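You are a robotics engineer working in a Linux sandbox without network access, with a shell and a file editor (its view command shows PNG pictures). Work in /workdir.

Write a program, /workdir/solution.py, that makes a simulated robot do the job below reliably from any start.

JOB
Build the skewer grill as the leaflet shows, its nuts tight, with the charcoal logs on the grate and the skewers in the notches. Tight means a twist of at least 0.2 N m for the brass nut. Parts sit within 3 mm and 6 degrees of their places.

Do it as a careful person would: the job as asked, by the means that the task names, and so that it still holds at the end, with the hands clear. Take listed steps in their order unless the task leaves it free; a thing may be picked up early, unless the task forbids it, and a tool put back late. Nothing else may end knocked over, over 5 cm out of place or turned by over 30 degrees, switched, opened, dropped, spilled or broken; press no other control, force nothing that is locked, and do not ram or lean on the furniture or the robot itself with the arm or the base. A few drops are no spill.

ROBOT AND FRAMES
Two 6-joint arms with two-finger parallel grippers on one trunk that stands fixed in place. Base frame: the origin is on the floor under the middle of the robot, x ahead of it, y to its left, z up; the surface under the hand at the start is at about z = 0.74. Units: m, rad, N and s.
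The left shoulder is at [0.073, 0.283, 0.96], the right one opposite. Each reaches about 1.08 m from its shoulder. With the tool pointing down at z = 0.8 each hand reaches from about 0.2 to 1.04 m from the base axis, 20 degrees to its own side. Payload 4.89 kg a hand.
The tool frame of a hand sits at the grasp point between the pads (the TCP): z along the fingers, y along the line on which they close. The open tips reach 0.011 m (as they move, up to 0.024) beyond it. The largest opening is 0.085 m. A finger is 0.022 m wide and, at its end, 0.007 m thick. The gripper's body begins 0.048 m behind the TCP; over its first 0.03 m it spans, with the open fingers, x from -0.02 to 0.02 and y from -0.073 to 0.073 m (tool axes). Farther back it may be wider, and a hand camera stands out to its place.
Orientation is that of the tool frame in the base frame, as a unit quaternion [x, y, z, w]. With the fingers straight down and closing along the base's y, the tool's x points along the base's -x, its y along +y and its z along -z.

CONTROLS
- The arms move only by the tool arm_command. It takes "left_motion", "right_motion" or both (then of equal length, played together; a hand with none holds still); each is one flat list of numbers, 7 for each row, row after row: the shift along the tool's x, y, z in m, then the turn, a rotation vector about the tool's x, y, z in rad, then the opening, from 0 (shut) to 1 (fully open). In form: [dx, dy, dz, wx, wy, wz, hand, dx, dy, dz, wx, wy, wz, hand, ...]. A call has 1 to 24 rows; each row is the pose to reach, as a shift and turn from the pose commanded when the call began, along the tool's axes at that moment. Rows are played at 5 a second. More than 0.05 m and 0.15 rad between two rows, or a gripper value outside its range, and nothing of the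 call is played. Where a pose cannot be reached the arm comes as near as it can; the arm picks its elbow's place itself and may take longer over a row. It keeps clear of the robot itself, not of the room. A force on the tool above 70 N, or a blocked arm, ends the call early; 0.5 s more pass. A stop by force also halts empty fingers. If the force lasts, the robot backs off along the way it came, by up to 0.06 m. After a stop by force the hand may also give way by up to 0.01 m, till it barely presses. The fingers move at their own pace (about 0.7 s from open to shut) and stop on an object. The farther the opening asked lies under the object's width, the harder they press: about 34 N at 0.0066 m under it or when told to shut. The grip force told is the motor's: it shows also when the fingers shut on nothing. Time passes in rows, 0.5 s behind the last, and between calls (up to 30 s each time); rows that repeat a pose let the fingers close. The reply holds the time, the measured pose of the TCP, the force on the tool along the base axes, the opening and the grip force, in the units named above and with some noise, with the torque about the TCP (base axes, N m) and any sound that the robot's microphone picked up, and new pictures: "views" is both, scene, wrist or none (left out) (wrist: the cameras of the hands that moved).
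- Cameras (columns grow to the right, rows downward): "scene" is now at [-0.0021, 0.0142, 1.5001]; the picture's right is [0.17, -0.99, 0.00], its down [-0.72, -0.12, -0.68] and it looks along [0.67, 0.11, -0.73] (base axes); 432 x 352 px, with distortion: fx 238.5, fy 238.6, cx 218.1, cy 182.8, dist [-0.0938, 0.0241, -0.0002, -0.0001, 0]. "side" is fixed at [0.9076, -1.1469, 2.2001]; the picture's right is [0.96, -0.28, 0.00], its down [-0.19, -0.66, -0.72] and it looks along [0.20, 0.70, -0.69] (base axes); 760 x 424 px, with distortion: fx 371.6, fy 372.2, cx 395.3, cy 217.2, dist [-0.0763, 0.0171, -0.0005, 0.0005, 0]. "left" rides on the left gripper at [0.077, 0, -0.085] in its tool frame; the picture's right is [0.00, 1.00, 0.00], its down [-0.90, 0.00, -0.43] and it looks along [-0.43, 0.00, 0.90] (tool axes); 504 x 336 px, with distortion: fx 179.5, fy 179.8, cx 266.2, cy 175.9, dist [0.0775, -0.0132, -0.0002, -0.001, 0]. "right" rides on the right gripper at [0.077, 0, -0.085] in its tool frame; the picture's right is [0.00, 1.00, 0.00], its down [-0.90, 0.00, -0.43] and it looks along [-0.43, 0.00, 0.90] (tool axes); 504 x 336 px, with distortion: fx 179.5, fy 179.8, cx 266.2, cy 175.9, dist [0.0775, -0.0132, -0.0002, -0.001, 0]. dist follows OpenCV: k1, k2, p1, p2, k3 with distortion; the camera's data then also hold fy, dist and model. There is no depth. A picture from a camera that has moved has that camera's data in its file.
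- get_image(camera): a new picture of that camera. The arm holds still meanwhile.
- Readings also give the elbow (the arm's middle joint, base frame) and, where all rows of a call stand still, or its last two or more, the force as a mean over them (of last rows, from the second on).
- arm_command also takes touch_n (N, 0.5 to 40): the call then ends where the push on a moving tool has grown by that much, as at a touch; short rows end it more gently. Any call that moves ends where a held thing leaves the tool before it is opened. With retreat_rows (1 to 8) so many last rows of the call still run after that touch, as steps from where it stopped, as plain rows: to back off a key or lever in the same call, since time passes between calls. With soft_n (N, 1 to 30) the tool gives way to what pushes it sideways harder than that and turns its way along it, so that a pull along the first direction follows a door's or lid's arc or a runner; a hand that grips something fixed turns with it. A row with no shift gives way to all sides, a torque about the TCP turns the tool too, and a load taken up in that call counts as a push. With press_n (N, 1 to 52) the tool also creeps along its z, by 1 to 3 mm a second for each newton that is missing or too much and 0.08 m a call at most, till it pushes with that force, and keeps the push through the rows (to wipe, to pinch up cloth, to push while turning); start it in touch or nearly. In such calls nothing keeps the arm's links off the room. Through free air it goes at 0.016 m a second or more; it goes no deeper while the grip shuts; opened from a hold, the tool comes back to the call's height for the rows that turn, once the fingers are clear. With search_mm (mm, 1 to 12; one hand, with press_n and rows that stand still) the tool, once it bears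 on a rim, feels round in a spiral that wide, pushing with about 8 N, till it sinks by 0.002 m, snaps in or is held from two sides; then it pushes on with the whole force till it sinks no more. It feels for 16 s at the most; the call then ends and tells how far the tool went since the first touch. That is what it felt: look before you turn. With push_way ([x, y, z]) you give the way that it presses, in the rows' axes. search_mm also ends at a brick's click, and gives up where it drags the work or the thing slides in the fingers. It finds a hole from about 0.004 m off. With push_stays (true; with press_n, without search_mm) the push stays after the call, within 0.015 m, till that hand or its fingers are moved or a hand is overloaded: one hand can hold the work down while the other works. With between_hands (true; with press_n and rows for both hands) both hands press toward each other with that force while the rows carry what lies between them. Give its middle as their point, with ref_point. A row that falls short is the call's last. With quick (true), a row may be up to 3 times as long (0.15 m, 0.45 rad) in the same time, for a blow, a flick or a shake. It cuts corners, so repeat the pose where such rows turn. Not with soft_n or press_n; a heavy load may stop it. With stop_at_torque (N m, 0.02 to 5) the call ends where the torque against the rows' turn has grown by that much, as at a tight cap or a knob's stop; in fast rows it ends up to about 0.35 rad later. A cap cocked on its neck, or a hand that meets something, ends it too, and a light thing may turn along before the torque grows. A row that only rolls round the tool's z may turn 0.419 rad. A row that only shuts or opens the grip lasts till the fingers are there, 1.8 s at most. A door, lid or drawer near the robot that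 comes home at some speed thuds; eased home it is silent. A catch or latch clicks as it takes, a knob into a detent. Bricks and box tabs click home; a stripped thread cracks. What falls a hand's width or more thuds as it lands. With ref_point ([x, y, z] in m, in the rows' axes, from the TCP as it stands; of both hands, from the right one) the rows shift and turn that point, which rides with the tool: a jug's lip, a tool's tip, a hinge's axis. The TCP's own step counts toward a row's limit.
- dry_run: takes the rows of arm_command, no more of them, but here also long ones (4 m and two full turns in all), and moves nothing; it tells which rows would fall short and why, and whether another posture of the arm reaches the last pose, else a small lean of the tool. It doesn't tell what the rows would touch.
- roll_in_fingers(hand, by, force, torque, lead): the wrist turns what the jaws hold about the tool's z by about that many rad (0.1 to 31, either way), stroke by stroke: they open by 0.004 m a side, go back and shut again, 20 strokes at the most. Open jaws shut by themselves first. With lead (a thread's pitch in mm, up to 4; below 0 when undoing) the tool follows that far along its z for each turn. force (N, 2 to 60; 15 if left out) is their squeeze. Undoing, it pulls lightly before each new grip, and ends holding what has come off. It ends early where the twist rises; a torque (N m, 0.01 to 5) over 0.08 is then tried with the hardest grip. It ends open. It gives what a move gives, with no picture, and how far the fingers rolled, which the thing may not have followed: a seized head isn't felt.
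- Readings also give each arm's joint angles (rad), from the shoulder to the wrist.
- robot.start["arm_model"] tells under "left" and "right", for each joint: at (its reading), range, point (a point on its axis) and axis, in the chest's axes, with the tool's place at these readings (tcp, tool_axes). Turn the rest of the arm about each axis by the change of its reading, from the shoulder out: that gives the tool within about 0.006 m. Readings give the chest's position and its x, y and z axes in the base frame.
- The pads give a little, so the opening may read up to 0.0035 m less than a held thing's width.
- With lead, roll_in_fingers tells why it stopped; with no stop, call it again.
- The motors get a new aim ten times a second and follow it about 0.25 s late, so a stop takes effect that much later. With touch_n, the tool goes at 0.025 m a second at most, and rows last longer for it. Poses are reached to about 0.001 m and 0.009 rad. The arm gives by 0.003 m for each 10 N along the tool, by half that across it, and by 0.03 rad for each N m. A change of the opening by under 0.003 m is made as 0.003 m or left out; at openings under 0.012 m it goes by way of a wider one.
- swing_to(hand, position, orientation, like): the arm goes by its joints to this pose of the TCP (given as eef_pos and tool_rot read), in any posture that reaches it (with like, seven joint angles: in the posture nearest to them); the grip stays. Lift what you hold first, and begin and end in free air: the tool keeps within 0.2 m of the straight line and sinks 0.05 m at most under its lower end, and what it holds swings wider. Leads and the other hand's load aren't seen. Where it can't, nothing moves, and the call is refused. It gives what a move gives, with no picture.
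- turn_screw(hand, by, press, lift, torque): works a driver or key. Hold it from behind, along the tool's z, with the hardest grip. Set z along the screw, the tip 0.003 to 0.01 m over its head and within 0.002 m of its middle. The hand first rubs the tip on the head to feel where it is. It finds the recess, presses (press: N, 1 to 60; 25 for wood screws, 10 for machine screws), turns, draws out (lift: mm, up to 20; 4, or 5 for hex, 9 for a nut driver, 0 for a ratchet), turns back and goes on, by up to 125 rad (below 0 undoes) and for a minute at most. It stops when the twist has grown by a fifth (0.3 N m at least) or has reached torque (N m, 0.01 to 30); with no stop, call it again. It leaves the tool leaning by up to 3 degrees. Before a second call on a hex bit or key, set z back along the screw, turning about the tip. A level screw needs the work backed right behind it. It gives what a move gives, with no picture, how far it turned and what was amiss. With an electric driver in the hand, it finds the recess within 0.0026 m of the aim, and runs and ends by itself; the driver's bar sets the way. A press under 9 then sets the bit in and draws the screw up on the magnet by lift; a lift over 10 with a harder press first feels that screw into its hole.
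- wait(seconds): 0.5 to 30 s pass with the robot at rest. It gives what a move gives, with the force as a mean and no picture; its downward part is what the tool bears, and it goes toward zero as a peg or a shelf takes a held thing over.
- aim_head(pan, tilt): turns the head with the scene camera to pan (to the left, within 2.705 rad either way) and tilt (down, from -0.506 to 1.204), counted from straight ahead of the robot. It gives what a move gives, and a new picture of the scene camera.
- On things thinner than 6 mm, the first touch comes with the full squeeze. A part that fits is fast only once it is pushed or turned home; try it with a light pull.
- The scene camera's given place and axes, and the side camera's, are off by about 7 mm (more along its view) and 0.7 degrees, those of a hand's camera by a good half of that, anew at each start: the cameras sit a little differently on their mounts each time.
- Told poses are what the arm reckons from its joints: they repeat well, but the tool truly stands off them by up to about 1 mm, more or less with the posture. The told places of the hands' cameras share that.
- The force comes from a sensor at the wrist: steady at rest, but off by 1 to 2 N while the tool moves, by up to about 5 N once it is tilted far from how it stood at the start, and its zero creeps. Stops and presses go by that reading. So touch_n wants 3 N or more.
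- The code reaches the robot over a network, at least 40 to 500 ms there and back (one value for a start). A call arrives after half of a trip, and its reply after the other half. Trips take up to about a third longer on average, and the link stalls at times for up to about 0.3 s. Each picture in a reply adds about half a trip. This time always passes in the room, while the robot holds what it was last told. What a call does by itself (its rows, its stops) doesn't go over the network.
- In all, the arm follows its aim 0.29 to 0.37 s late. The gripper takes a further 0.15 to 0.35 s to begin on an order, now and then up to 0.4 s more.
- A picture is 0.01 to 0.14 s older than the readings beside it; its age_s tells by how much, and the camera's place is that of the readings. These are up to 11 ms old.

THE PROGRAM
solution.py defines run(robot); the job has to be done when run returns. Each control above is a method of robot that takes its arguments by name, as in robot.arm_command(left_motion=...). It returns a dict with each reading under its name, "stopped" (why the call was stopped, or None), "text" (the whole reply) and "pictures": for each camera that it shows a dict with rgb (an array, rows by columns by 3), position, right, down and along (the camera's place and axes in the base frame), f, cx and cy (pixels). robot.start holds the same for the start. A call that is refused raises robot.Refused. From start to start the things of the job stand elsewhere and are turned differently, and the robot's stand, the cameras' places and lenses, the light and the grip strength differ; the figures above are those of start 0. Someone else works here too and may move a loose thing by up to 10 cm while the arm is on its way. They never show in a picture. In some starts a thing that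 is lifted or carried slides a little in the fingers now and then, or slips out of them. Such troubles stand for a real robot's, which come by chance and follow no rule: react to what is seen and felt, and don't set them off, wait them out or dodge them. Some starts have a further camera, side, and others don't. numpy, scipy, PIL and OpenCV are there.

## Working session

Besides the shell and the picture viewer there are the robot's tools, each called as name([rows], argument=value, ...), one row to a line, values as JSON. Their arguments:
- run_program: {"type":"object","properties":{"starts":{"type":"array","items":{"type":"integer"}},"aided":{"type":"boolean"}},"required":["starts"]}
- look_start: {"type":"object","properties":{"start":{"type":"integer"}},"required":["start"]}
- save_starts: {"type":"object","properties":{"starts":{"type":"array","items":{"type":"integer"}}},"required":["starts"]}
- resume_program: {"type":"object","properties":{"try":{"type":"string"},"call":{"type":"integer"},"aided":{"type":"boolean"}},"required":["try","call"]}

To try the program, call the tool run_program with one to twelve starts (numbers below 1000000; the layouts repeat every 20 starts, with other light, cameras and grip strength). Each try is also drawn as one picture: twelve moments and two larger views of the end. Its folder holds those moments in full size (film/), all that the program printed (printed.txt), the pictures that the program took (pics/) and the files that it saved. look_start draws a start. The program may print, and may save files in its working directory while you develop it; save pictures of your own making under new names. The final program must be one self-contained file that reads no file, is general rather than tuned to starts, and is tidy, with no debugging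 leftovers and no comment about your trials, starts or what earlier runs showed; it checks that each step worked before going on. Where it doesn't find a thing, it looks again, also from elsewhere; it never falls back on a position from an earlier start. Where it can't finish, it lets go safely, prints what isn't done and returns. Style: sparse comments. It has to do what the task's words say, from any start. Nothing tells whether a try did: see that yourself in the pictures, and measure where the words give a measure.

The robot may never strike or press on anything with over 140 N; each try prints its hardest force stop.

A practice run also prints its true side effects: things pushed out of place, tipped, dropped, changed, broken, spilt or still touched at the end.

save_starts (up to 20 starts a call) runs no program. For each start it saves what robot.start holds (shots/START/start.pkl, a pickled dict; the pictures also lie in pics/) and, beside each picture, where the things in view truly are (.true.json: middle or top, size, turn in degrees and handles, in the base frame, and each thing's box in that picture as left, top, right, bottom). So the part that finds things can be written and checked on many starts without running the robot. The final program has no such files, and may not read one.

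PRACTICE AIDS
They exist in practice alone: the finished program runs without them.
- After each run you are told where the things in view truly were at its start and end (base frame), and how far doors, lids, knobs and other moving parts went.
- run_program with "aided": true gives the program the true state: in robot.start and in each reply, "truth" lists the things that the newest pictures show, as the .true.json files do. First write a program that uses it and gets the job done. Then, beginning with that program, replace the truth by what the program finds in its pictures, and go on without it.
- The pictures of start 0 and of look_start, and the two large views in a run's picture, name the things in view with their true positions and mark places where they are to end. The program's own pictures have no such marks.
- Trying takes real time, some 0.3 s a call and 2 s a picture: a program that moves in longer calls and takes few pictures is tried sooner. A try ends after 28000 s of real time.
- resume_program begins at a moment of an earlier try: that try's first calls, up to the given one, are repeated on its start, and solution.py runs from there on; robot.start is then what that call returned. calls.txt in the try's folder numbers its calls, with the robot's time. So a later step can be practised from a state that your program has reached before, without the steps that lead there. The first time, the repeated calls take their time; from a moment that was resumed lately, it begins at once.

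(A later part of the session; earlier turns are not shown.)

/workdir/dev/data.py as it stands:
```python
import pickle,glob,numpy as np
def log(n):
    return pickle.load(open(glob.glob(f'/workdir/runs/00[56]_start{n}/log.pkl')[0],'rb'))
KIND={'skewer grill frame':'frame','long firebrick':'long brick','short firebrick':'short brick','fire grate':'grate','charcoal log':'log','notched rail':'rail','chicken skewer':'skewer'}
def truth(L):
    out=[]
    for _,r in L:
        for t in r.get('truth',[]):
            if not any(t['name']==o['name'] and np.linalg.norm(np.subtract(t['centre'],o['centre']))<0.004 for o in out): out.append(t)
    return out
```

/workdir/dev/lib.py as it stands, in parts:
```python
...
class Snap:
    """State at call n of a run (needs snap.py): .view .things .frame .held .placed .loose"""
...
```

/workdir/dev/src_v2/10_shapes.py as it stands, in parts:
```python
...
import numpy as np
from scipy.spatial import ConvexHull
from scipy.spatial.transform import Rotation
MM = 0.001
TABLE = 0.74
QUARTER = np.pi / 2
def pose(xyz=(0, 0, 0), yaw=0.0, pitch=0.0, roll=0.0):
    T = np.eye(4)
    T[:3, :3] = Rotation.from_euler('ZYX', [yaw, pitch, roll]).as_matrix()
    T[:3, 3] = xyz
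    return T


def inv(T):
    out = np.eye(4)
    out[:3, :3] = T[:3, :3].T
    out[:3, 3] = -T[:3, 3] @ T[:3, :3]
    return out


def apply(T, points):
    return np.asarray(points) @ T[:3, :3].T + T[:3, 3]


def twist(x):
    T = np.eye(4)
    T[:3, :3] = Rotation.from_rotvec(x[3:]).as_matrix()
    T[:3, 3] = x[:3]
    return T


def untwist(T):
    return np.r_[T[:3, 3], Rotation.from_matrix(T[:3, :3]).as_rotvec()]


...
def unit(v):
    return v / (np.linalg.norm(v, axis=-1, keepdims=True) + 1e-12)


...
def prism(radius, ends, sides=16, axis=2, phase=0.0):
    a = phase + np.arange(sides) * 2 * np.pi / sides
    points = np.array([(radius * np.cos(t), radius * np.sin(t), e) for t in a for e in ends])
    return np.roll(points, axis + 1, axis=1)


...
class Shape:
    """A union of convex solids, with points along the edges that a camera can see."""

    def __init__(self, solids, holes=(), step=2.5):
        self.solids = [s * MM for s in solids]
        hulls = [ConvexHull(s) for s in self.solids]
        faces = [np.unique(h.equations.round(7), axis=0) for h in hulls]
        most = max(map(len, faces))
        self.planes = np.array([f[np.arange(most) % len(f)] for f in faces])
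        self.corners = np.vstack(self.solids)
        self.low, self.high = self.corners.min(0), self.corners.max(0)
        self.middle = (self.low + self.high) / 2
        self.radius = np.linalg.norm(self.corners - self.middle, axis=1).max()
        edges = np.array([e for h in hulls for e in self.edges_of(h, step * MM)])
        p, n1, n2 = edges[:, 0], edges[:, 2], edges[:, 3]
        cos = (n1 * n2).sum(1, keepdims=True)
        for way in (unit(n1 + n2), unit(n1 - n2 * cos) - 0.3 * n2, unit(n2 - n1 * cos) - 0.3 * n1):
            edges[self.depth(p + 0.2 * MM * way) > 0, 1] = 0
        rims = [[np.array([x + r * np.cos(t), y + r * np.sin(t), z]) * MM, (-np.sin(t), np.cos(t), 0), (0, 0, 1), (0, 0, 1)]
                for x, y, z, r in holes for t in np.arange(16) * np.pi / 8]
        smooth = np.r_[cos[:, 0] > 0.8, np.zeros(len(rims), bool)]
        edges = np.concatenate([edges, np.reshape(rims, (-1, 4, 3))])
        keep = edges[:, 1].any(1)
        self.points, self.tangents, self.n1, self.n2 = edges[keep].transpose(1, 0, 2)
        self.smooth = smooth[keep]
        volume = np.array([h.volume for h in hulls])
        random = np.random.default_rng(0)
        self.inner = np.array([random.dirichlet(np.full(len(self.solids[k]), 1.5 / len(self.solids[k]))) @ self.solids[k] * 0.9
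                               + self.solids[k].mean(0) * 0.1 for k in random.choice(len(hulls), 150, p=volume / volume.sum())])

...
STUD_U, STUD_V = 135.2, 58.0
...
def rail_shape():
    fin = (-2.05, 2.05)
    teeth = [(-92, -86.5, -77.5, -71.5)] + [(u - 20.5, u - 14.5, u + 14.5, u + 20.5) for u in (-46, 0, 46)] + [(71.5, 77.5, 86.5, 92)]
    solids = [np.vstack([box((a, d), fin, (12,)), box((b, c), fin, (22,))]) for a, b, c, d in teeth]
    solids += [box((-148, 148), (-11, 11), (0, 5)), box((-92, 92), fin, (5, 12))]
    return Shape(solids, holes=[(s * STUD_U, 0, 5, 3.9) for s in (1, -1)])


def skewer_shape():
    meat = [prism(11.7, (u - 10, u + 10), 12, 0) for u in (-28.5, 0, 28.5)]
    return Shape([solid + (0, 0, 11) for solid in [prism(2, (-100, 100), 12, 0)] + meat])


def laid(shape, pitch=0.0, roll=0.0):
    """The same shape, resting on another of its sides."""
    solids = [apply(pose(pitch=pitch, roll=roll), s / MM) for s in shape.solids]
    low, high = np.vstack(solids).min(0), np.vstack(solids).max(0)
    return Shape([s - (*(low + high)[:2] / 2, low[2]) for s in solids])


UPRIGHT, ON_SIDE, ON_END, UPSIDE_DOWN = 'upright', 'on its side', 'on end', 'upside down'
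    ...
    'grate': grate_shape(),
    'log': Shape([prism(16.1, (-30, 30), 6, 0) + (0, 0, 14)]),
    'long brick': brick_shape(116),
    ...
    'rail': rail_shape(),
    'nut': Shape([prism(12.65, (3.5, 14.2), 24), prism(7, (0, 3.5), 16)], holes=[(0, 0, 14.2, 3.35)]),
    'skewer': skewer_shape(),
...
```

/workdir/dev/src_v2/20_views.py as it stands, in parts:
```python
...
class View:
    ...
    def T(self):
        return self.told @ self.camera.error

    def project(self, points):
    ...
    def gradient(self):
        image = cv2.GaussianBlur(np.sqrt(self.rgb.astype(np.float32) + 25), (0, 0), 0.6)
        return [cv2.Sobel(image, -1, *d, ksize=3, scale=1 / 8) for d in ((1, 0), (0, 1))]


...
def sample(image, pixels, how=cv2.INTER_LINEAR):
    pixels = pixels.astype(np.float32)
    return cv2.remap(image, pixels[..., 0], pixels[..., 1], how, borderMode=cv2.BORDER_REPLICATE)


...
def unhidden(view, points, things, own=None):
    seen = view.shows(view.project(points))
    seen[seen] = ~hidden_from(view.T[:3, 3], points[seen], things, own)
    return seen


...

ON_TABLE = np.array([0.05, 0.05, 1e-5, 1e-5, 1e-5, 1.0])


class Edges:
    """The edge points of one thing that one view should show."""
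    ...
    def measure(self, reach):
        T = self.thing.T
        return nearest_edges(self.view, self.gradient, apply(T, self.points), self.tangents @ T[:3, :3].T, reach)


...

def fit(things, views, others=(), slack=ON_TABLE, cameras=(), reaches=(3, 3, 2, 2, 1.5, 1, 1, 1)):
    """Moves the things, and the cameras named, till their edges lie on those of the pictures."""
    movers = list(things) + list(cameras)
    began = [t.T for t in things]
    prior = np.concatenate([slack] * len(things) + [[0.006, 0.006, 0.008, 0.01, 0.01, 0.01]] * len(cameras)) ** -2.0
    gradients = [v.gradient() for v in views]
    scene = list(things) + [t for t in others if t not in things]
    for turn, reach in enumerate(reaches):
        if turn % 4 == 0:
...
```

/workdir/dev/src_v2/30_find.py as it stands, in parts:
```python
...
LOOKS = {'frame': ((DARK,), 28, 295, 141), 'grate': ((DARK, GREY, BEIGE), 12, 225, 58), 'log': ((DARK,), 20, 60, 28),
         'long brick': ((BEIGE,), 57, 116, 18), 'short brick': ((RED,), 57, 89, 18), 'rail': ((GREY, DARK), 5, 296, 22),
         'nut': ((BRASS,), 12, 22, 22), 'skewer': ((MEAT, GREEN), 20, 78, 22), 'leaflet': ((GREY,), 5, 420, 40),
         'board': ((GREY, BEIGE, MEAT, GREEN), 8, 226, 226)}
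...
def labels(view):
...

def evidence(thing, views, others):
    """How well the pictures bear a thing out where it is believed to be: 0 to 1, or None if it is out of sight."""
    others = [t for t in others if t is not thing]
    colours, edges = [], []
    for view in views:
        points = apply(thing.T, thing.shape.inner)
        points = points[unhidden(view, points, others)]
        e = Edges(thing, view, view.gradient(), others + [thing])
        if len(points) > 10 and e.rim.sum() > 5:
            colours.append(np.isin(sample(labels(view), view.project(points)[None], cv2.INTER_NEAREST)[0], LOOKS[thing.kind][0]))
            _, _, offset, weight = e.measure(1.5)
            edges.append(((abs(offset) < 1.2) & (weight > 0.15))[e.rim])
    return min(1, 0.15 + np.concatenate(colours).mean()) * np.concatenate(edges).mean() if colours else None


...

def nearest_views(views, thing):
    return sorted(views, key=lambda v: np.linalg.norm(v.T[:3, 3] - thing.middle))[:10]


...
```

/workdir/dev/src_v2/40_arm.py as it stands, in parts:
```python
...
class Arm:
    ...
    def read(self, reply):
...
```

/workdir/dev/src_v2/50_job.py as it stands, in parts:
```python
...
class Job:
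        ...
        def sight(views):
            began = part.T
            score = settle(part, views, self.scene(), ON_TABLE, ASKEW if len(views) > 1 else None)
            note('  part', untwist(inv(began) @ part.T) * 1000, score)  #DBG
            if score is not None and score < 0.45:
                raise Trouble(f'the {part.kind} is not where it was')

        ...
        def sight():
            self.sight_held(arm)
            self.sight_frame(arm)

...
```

View /workdir/view/a.png

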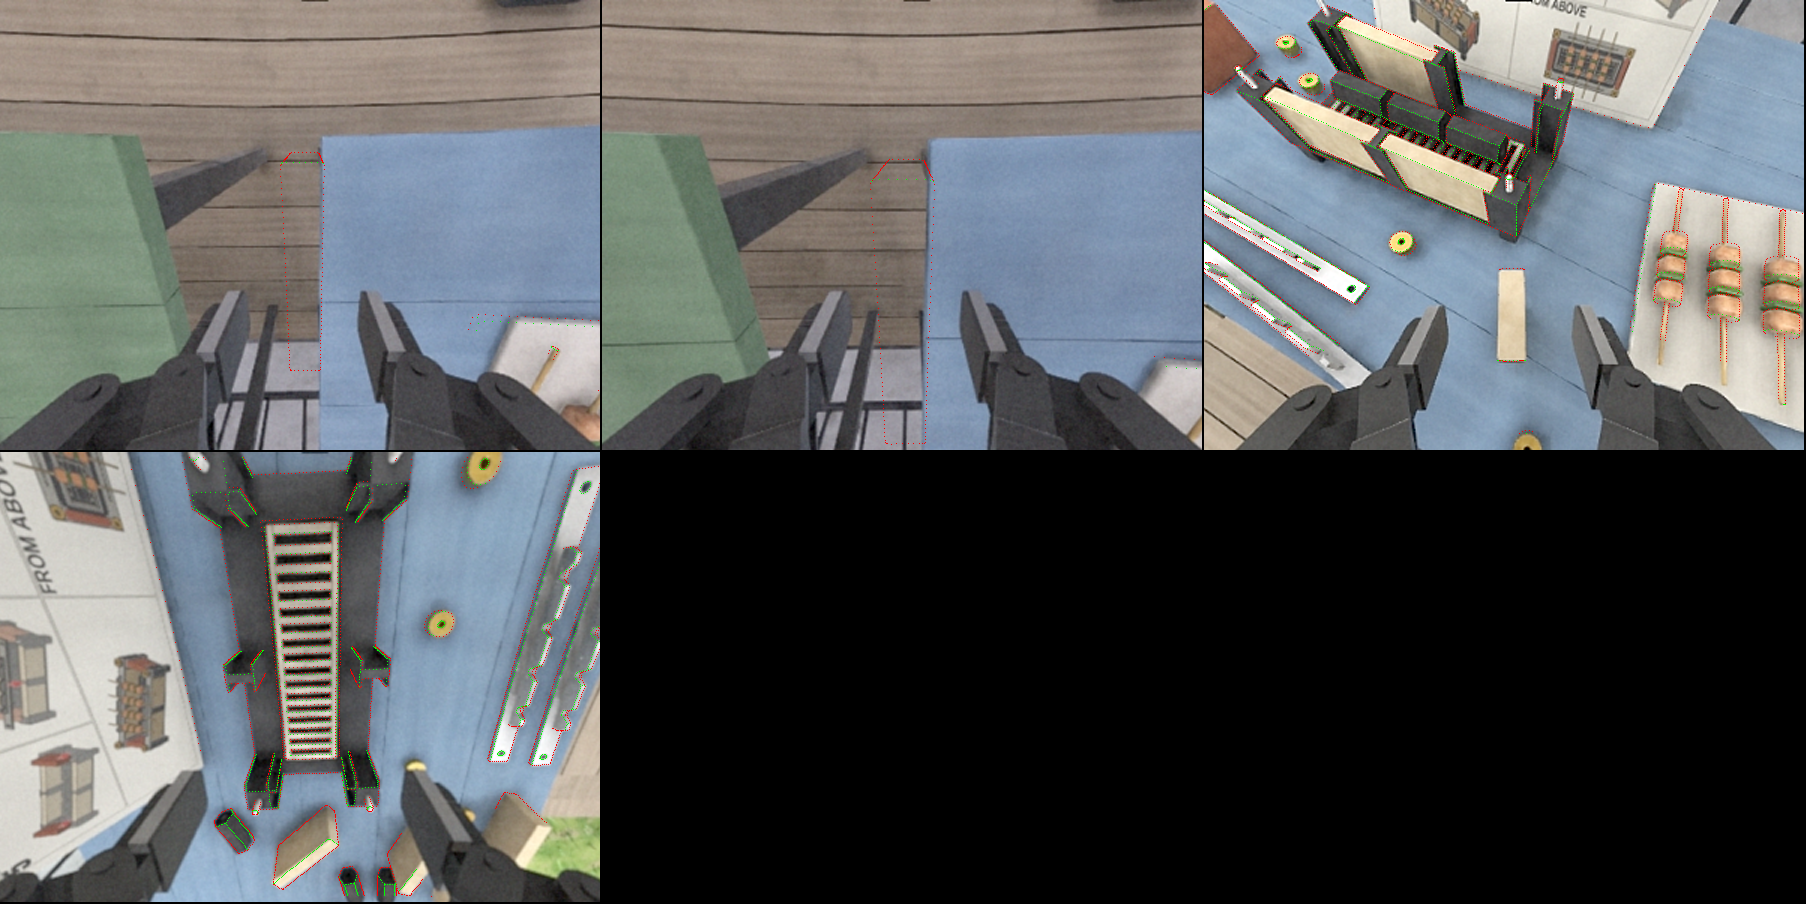

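```bash
cd /workdir/dev && export OMP_NUM_THREADS=1 OPENBLAS_NUM_THREADS=1 && cat > v2.py <<'E'
from lib import *
s=Snap('009_start3',234); b=[t for t in s.loose if t.rest==ON_END][0]; T0=b.T
print(evidence(b,[s.view],s.things))
e=Edges(b,s.view,s.view.gradient(),s.things); print(len(e.points),e.rim.sum())
p,g,o,w=e.measure(3)
for q,oo,ww,r in list(zip(e.points*1000,o,w,e.rim))[::4]: print(q,round(oo,2),round(ww,2),r,end=' | ')
for k in range(1,5):
    b.T=T0; fit([b],[s.view],s.things,reaches=(3,3,2,2,1.5,1,1,1)[:k]); print(untwist(inv(T0)@b.T)*1000)
print(apply(inv(T0),s.view.T[:3,3])*1000)
E
python3 v2.py
```

```text
0.17543859649122806
126 114
[-30.    -9.   113.24] -0.31 0.08 True | [-30.   -9.  103.2] -0.2 0.08 True | [-30.    -9.    93.16] -0.16 0.07 True | [-30.    -9.    83.11] -0.15 0.07 True | [-30.    -9.    73.07] -0.14 0.06 True | [-30.    -9.    63.02] -0.12 0.06 True | [-30.    -9.    52.98] -0.14 0.05 True | [-30.    -9.    42.93] -0.14 0.05 True | [-30.    -9.    32.89] -0.17 0.04 True | [-30.    -9.    22.84] -0.17 0.04 True | [-30.   -9.   12.8] -0.2 0.04 True | [-30.    -9.     2.76] -0.2 0.04 True | [-30.     9.   105.71] 0.71 0.12 True | [-30.     9.    95.67] 0.47 0.12 True | [-30.     9.    85.62] 0.39 0.12 True | [-30.     9.    75.58] 0.33 0.11 True | [-30.     9.    65.53] 0.35 0.1 True | [-30.     9.    55.49] 0.35 0.09 True | [-30.     9.    45.44] 0.38 0.08 True | [-30.    9.   35.4] 0.38 0.08 True | [-30.     9.    25.36] 0.39 0.07 True | [-30.     9.    15.31] 0.41 0.07 True | [-30.     9.     5.27] 0.41 0.06 True | [-30.    -3.75   0.  ] -0.29 1.45 True | [-30.     6.25   0.  ] -0.38 1.45 True | [-30.     1.25 116.  ] -0.13 1.46 False | [ 30.    -3.75 116.  ] 0.85 1.44 True | [ 30.     6.25 116.  ] 0.74 1.44 True | [-30.    -8.9  114.88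] 0.07 0.46 False | [-30.    -8.52 115.52] -0.07 1.31 False | [ 30.     7.88 115.9 ] -1.01 1.41 True | [-30.     7.88 115.9 ] 0.36 1.34 False | [ -0.22   0.37  -0.    -0.    -0.   -28.64]
[ -0.28  -0.09  -0.    -0.    -0.   -18.93]
[ -0.15  -1.05  -0.     0.    -0.   -20.91]
[-0.08 -2.35 -0.   -0.   -0.   -9.4 ]
[-30.47  -2.37 294.93]
```

```bash
cd /workdir && python3 - <<'E'
import re
def sub(f,a,b,n=1):
    s=open(f).read(); assert s.count(a)>=1,(f,a); open(f,'w').write(s.replace(a,b) if n==0 else s.replace(a,b,n))
f='src/10_shapes.py'
sub(f,"from scipy.spatial import ConvexHull","from scipy.linalg import block_diag\nfrom scipy.spatial import ConvexHull")
sub(f,'''    """A union of convex solids, with points along the edges that a camera can see."""

    def __init__(self, solids, holes=(), step=2.5):
        self.solids = [s * MM for s in solids]
''','''    """A union of convex solids, with points along the edges that a camera can see. A hole is a pose and a radius."""

    def __init__(self, solids, holes=(), step=2.5, useful=lambda points, tangents: True):
        self.solids, self.holes = [s * MM for s in solids], holes
''')
sub(f,"unit(n1 - n2 * cos) - 0.3 * n2, unit(n2 - n1 * cos) - 0.3 * n1","unit(n1 - n2 * cos) - 0.1 * n2, unit(n2 - n1 * cos) - 0.1 * n1")
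sub(f,'''        rims = [[np.array([x + r * np.cos(t), y + r * np.sin(t), z]) * MM, (-np.sin(t), np.cos(t), 0), (0, 0, 1), (0, 0, 1)]
                for x, y, z, r in holes for t in np.arange(16) * np.pi / 8]
''','''        spokes = [(T @ pose(yaw=t), radius) for T, radius in holes for t in np.arange(16) * np.pi / 8]
        rims = [[apply(T, (radius, 0, 0)) * MM, T[:3, 1], T[:3, 2], T[:3, 2]] for T, radius in spokes]
''')
sub(f,"keep = edges[:, 1].any(1)","keep = edges[:, 1].any(1) & useful(edges[:, 0] / MM, edges[:, 1])")
sub(f,"holes=[(s * STUD_U, 0, 5, 3.9) for s in (1, -1)]","holes=[(pose((s * STUD_U, 0, 5)), 3.9) for s in (1, -1)]")
sub(f,'''    meat = [prism(11.7, (u - 10, u + 10), 12, 0) for u in (-28.5, 0, 28.5)]
    return Shape([solid + (0, 0, 11) for solid in [prism(2, (-100, 100), 12, 0)] + meat])
''','''    """The point lies toward +x. The food turns and squashes, so only its edges across the stick count."""
    def turned(*rings):
        return np.vstack([prism(radius, ends, 12, 0) for radius, ends in rings]) + (0, 0, 11)

    meat = [turned((6.5, (u - 10, u + 10)), (9.8, (u - 8.5, u + 8.5)), (11, (u - 5, u + 5))) for u in (-28.5, 0, 28.5)]
    pepper = [turned((9.8, (u - 3, u + 3)), (11, (u - 1.5, u + 1.5))) for u in (-14.25, 14.25)]
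    return Shape([turned((2, (-100, 88)), (0.4, (100,)))] + meat + pepper,
                 useful=lambda p, t: (abs(p[:, 0]) > 40) | (abs(t[:, 0]) < 0.1) & (np.hypot(p[:, 1], p[:, 2] - 11) < 10))


def log_shape():
    return Shape([prism(16.1, (-30, 30), 6, 0) + (0, 0, 14)], holes=[(pose((30 * s, 0, 14), pitch=s * QUARTER), 4.9) for s in (1, -1)])


def nut_shape():
    return Shape([prism(12.5, (3.5, 14.2), 24), prism(7, (0, 3.5), 16)], holes=[(pose((0, 0, 14.2)), 3.35), (pose(pitch=np.pi), 3.35)])
''')
sub(f,'''    solids = [apply(pose(pitch=pitch, roll=roll), s / MM) for s in shape.solids]
    low, high = np.vstack(solids).min(0), np.vstack(solids).max(0)
    return Shape([s - (*(low + high)[:2] / 2, low[2]) for s in solids])
''','''    turn = pose(pitch=pitch, roll=roll)
    low, high = (f(apply(turn, shape.corners / MM), axis=0) for f in (np.min, np.max))
    T = pose((*-(low + high)[:2] / 2, -low[2])) @ turn
    return Shape([apply(T, s / MM) for s in shape.solids], [(T @ hole, radius) for hole, radius in shape.holes])
''')
sub(f,"Shape([prism(16.1, (-30, 30), 6, 0) + (0, 0, 14)]),","log_shape(),")
sub(f,"Shape([prism(12.65, (3.5, 14.2), 24), prism(7, (0, 3.5), 16)], holes=[(0, 0, 14.2, 3.35)]),","nut_shape(),")

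f='src/20_views.py'
sub(f,'''ON_TABLE = np.array([0.05, 0.05, 1e-5, 1e-5, 1e-5, 1.0])
''','''def leeway(x=0.01, y=0.01, z=0.01, roll=1e-5, pitch=1e-5, yaw=1e-5, about=(0, 0, 0)):
    """How far a fit may move a thing along its own axes (mm) and turn it about a point, as an information matrix."""
    S = np.diag([x * MM, y * MM, z * MM, roll, pitch, yaw])
    S[:3, 3:] = np.cross(about, S[3:, 3:]).T
    return np.linalg.inv(S @ S.T)


ON_TABLE = leeway(50, 50, yaw=1)
ASKEW = leeway(20, 20, 10, 0.1, 0.1, 0.5)
ON_MOUNT = leeway(6, 6, 8, 0.01, 0.01, 0.01)
FINE, WIDE = (3, 3, 2, 2, 1.5, 1, 1, 1), (8, 6, 5, 4, 3, 3, 2, 2, 1.5, 1, 1, 1)
''')
s=open(f).read()
s=s[:s.index("def fit(")]+'''def fit(things, views, others=(), slack=ON_TABLE, reaches=FINE, cameras=(), riders=()):
    """Moves the things, and the cameras named, till their edges lie on those of the pictures. Riders go with the first thing."""
    movers = [*things, *cameras]
    began = [t.T for t in things]
    seats = {rider: inv(things[0].T) @ rider.T for rider in riders}
    prior = block_diag(*[slack] * len(things), *[ON_MOUNT] * len(cameras))
    scene = [*things] + [t for t in others if t not in things]
    gradients = [v.gradient() for v in views]
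    for turn, reach in enumerate(reaches):
        if turn % 4 == 0:
            sets = [Edges(t, v, g, scene) for t in (*things, *riders) for v, g in zip(views, gradients)]
            sets = [e for e in sets if len(e.points) > 3]
        rows = []
        for e in sets:
            points, g, offset, weight = e.measure(reach)
            weight = weight * np.where(e.rim, 1, 0.5) * np.where(points[:, 2] < TABLE + 0.002, 0.3, 1)
            mover = things[0] if e.thing in seats else e.thing
            blocks = [(mover, mover.T, 1)] + [(e.view.camera, e.view.T, -1)] * (e.view.camera in cameras)
            J = np.hstack([s * np.hstack([g @ T[:3, :3], np.cross(points - T[:3, 3], g) @ T[:3, :3]]) for _, T, s in blocks])
            rows.append((np.concatenate([6 * movers.index(m) + np.arange(6) for m, _, _ in blocks]), J, offset, weight))
        drift = np.concatenate([untwist(inv(T) @ t.T) for t, T in zip(things, began)] + [untwist(c.error) for c in cameras])
        step = np.zeros(len(prior))
        for _ in range(4):
            H, b = prior.copy(), -prior @ drift
            for index, J, offset, weight in rows:
                w = weight / (1 + ((offset - J @ step[index]) / (0.4 * reach)) ** 2)
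                H[np.ix_(index, index)] += (J.T * w) @ J
                b[index] += (J.T * w) @ offset
            step = np.linalg.solve(H, b)
        for mover, x in zip(movers, step.reshape(-1, 6)):
            if mover in things:
                mover.T = mover.T @ twist(x)
            else:
                mover.error = mover.error @ twist(x)
        for rider, seat in seats.items():
            rider.T = things[0].T @ seat
'''
open(f,'w').write(s)

f='src/30_find.py'
s=open(f).read()
a,b=s.index("def evidence("),s.index("def nearest_views")
s=s[:a]+'''def evidence(things, views, others):
    """How well the pictures bear things out where they are believed to be: 0 to 1, or None if they are out of sight."""
    colours, edges = [], []
    for view in views:
        gradient = view.gradient()
        for thing in things:
            rest = [t for t in others if t is not thing]
            points = apply(thing.T, thing.shape.inner)
            points = points[unhidden(view, points, rest)]
            e = Edges(thing, view, gradient, rest + [thing])
            if len(points) > 10 and e.rim.sum() > 5:
                colours.append(np.isin(sample(labels(view), view.project(points)[None], cv2.INTER_NEAREST)[0], LOOKS[thing.kind][0]))
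                _, _, offset, weight = e.measure(1.5)
                edges.append(((abs(offset) < 1.2) & (weight > 0.15))[e.rim])
    return min(1, 0.15 + np.concatenate(colours).mean()) * np.concatenate(edges).mean() if colours else None


def settle(thing, views, others, slack, reaches=FINE, fallbacks=()):
    """Fits a thing and returns the evidence. A fallback is the evidence under which it is tried, a nudge and a leeway."""
    began = thing.T
    fit([thing], views, others, slack, reaches)
    best, score = thing.T, evidence([thing], views, others)
    for bar, nudge, wider in fallbacks:
        if score is not None and score < bar:
            thing.T = began @ nudge
            fit([thing], views, others, wider, WIDE)
            trial = evidence([thing], views, others) or 0
            if trial > score + 0.12:
                best, score = thing.T, trial
    thing.T = best
    return score


'''+s[b:]
open(f,'w').write(s)
E
grep -n "settle\|evidence\|SLID\|IN_HAND\|SEATED\|NEAR_FRAME\|fit(" src/30_find.py src/50_job.py | cut -c1-170
```

```text
src/30_find.py:103:def evidence(things, views, others):
src/30_find.py:120:def settle(thing, views, others, slack, reaches=FINE, fallbacks=()):
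src/30_find.py:121:    """Fits a thing and returns the evidence. A fallback is the evidence under which it is tried, a nudge and a leeway."""
src/30_find.py:123:    fit([thing], views, others, slack, reaches)
src/30_find.py:124:    best, score = thing.T, evidence([thing], views, others)
src/30_find.py:128:            fit([thing], views, others, wider, WIDE)
src/30_find.py:129:            trial = evidence([thing], views, others) or 0
src/30_find.py:157:    scores = {t: settle(t, nearest_views(views, t), known, ON_TABLE, wider, reaches=(5, 4, 3, 2, 2, 1.5, 1, 1)) or 0 for t in found}
src/50_job.py:76:NEAR_FRAME = np.array([0.01, 0.01, 0.0003, 1e-4, 1e-4, 0.1])
src/50_job.py:77:IN_HAND = np.array([0.005, 0.0005, 0.0003, 0.0005, 0.003, 0.01])
src/50_job.py:78:SLID = np.array([0.01, 0.0005, 0.01, 0.002, 0.2, 0.01])
src/50_job.py:79:SEATED = np.array([0.005, 0.005, 0.001, 0.005, 0.005, 0.1])
src/50_job.py:81:SLIDES = [(0, 0, 0), (0, 0, -0.006), (0, 0, -0.003, 0, 0.12), (0, 0, -0.003, 0, -0.12), (0, 0, -0.012)]
src/50_job.py:194:        fit([t for t in rough if t.kind not in ('grate', 'board')], views, rough, cameras=[arm.camera for arm in self.arms],
src/50_job.py:208:        fit(steady, views, self.scene(), cameras=[arm.camera], reaches=(3, 2, 2, 1.5, 1, 1, 1, 1))
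src/50_job.py:219:            score = settle(thing, nearest_views(views, thing), self.scene(), ON_TABLE, reaches=(5, 4, 3, 2, 2, 1.5, 1, 1))
src/50_job.py:266:    def misfit(self, part, place):
src/50_job.py:275:            score = settle(part, views, self.scene(), SEATED, ASKEW)
src/50_job.py:276:            off = self.misfit(part, key[1])
src/50_job.py:286:        score = settle(self.frame, [arm.view], self.scene(), NEAR_FRAME, reaches=(3, 2, 1.5, 1, 1, 1))
src/50_job.py:293:        score = settle(arm.held, [arm.view], (), IN_HAND, SLID, SLIDES)
src/50_job.py:467:            score = settle(part, views, self.scene(), ON_TABLE, ASKEW if len(views) > 1 else None)
src/50_job.py:529:            note('  off', self.misfit(part, place) * 1000, trial)  #DBG
src/50_job.py:532:            off = self.misfit(part, place)
src/50_job.py:549:            note('  screw', stopped, self.misfit(nut, place) * 1000, arm.force, arm.opening * 1000)  #DBG
src/50_job.py:552:        if 'twist' not in (stopped or '') or self.misfit(nut, place)[2] > 0.004:
```

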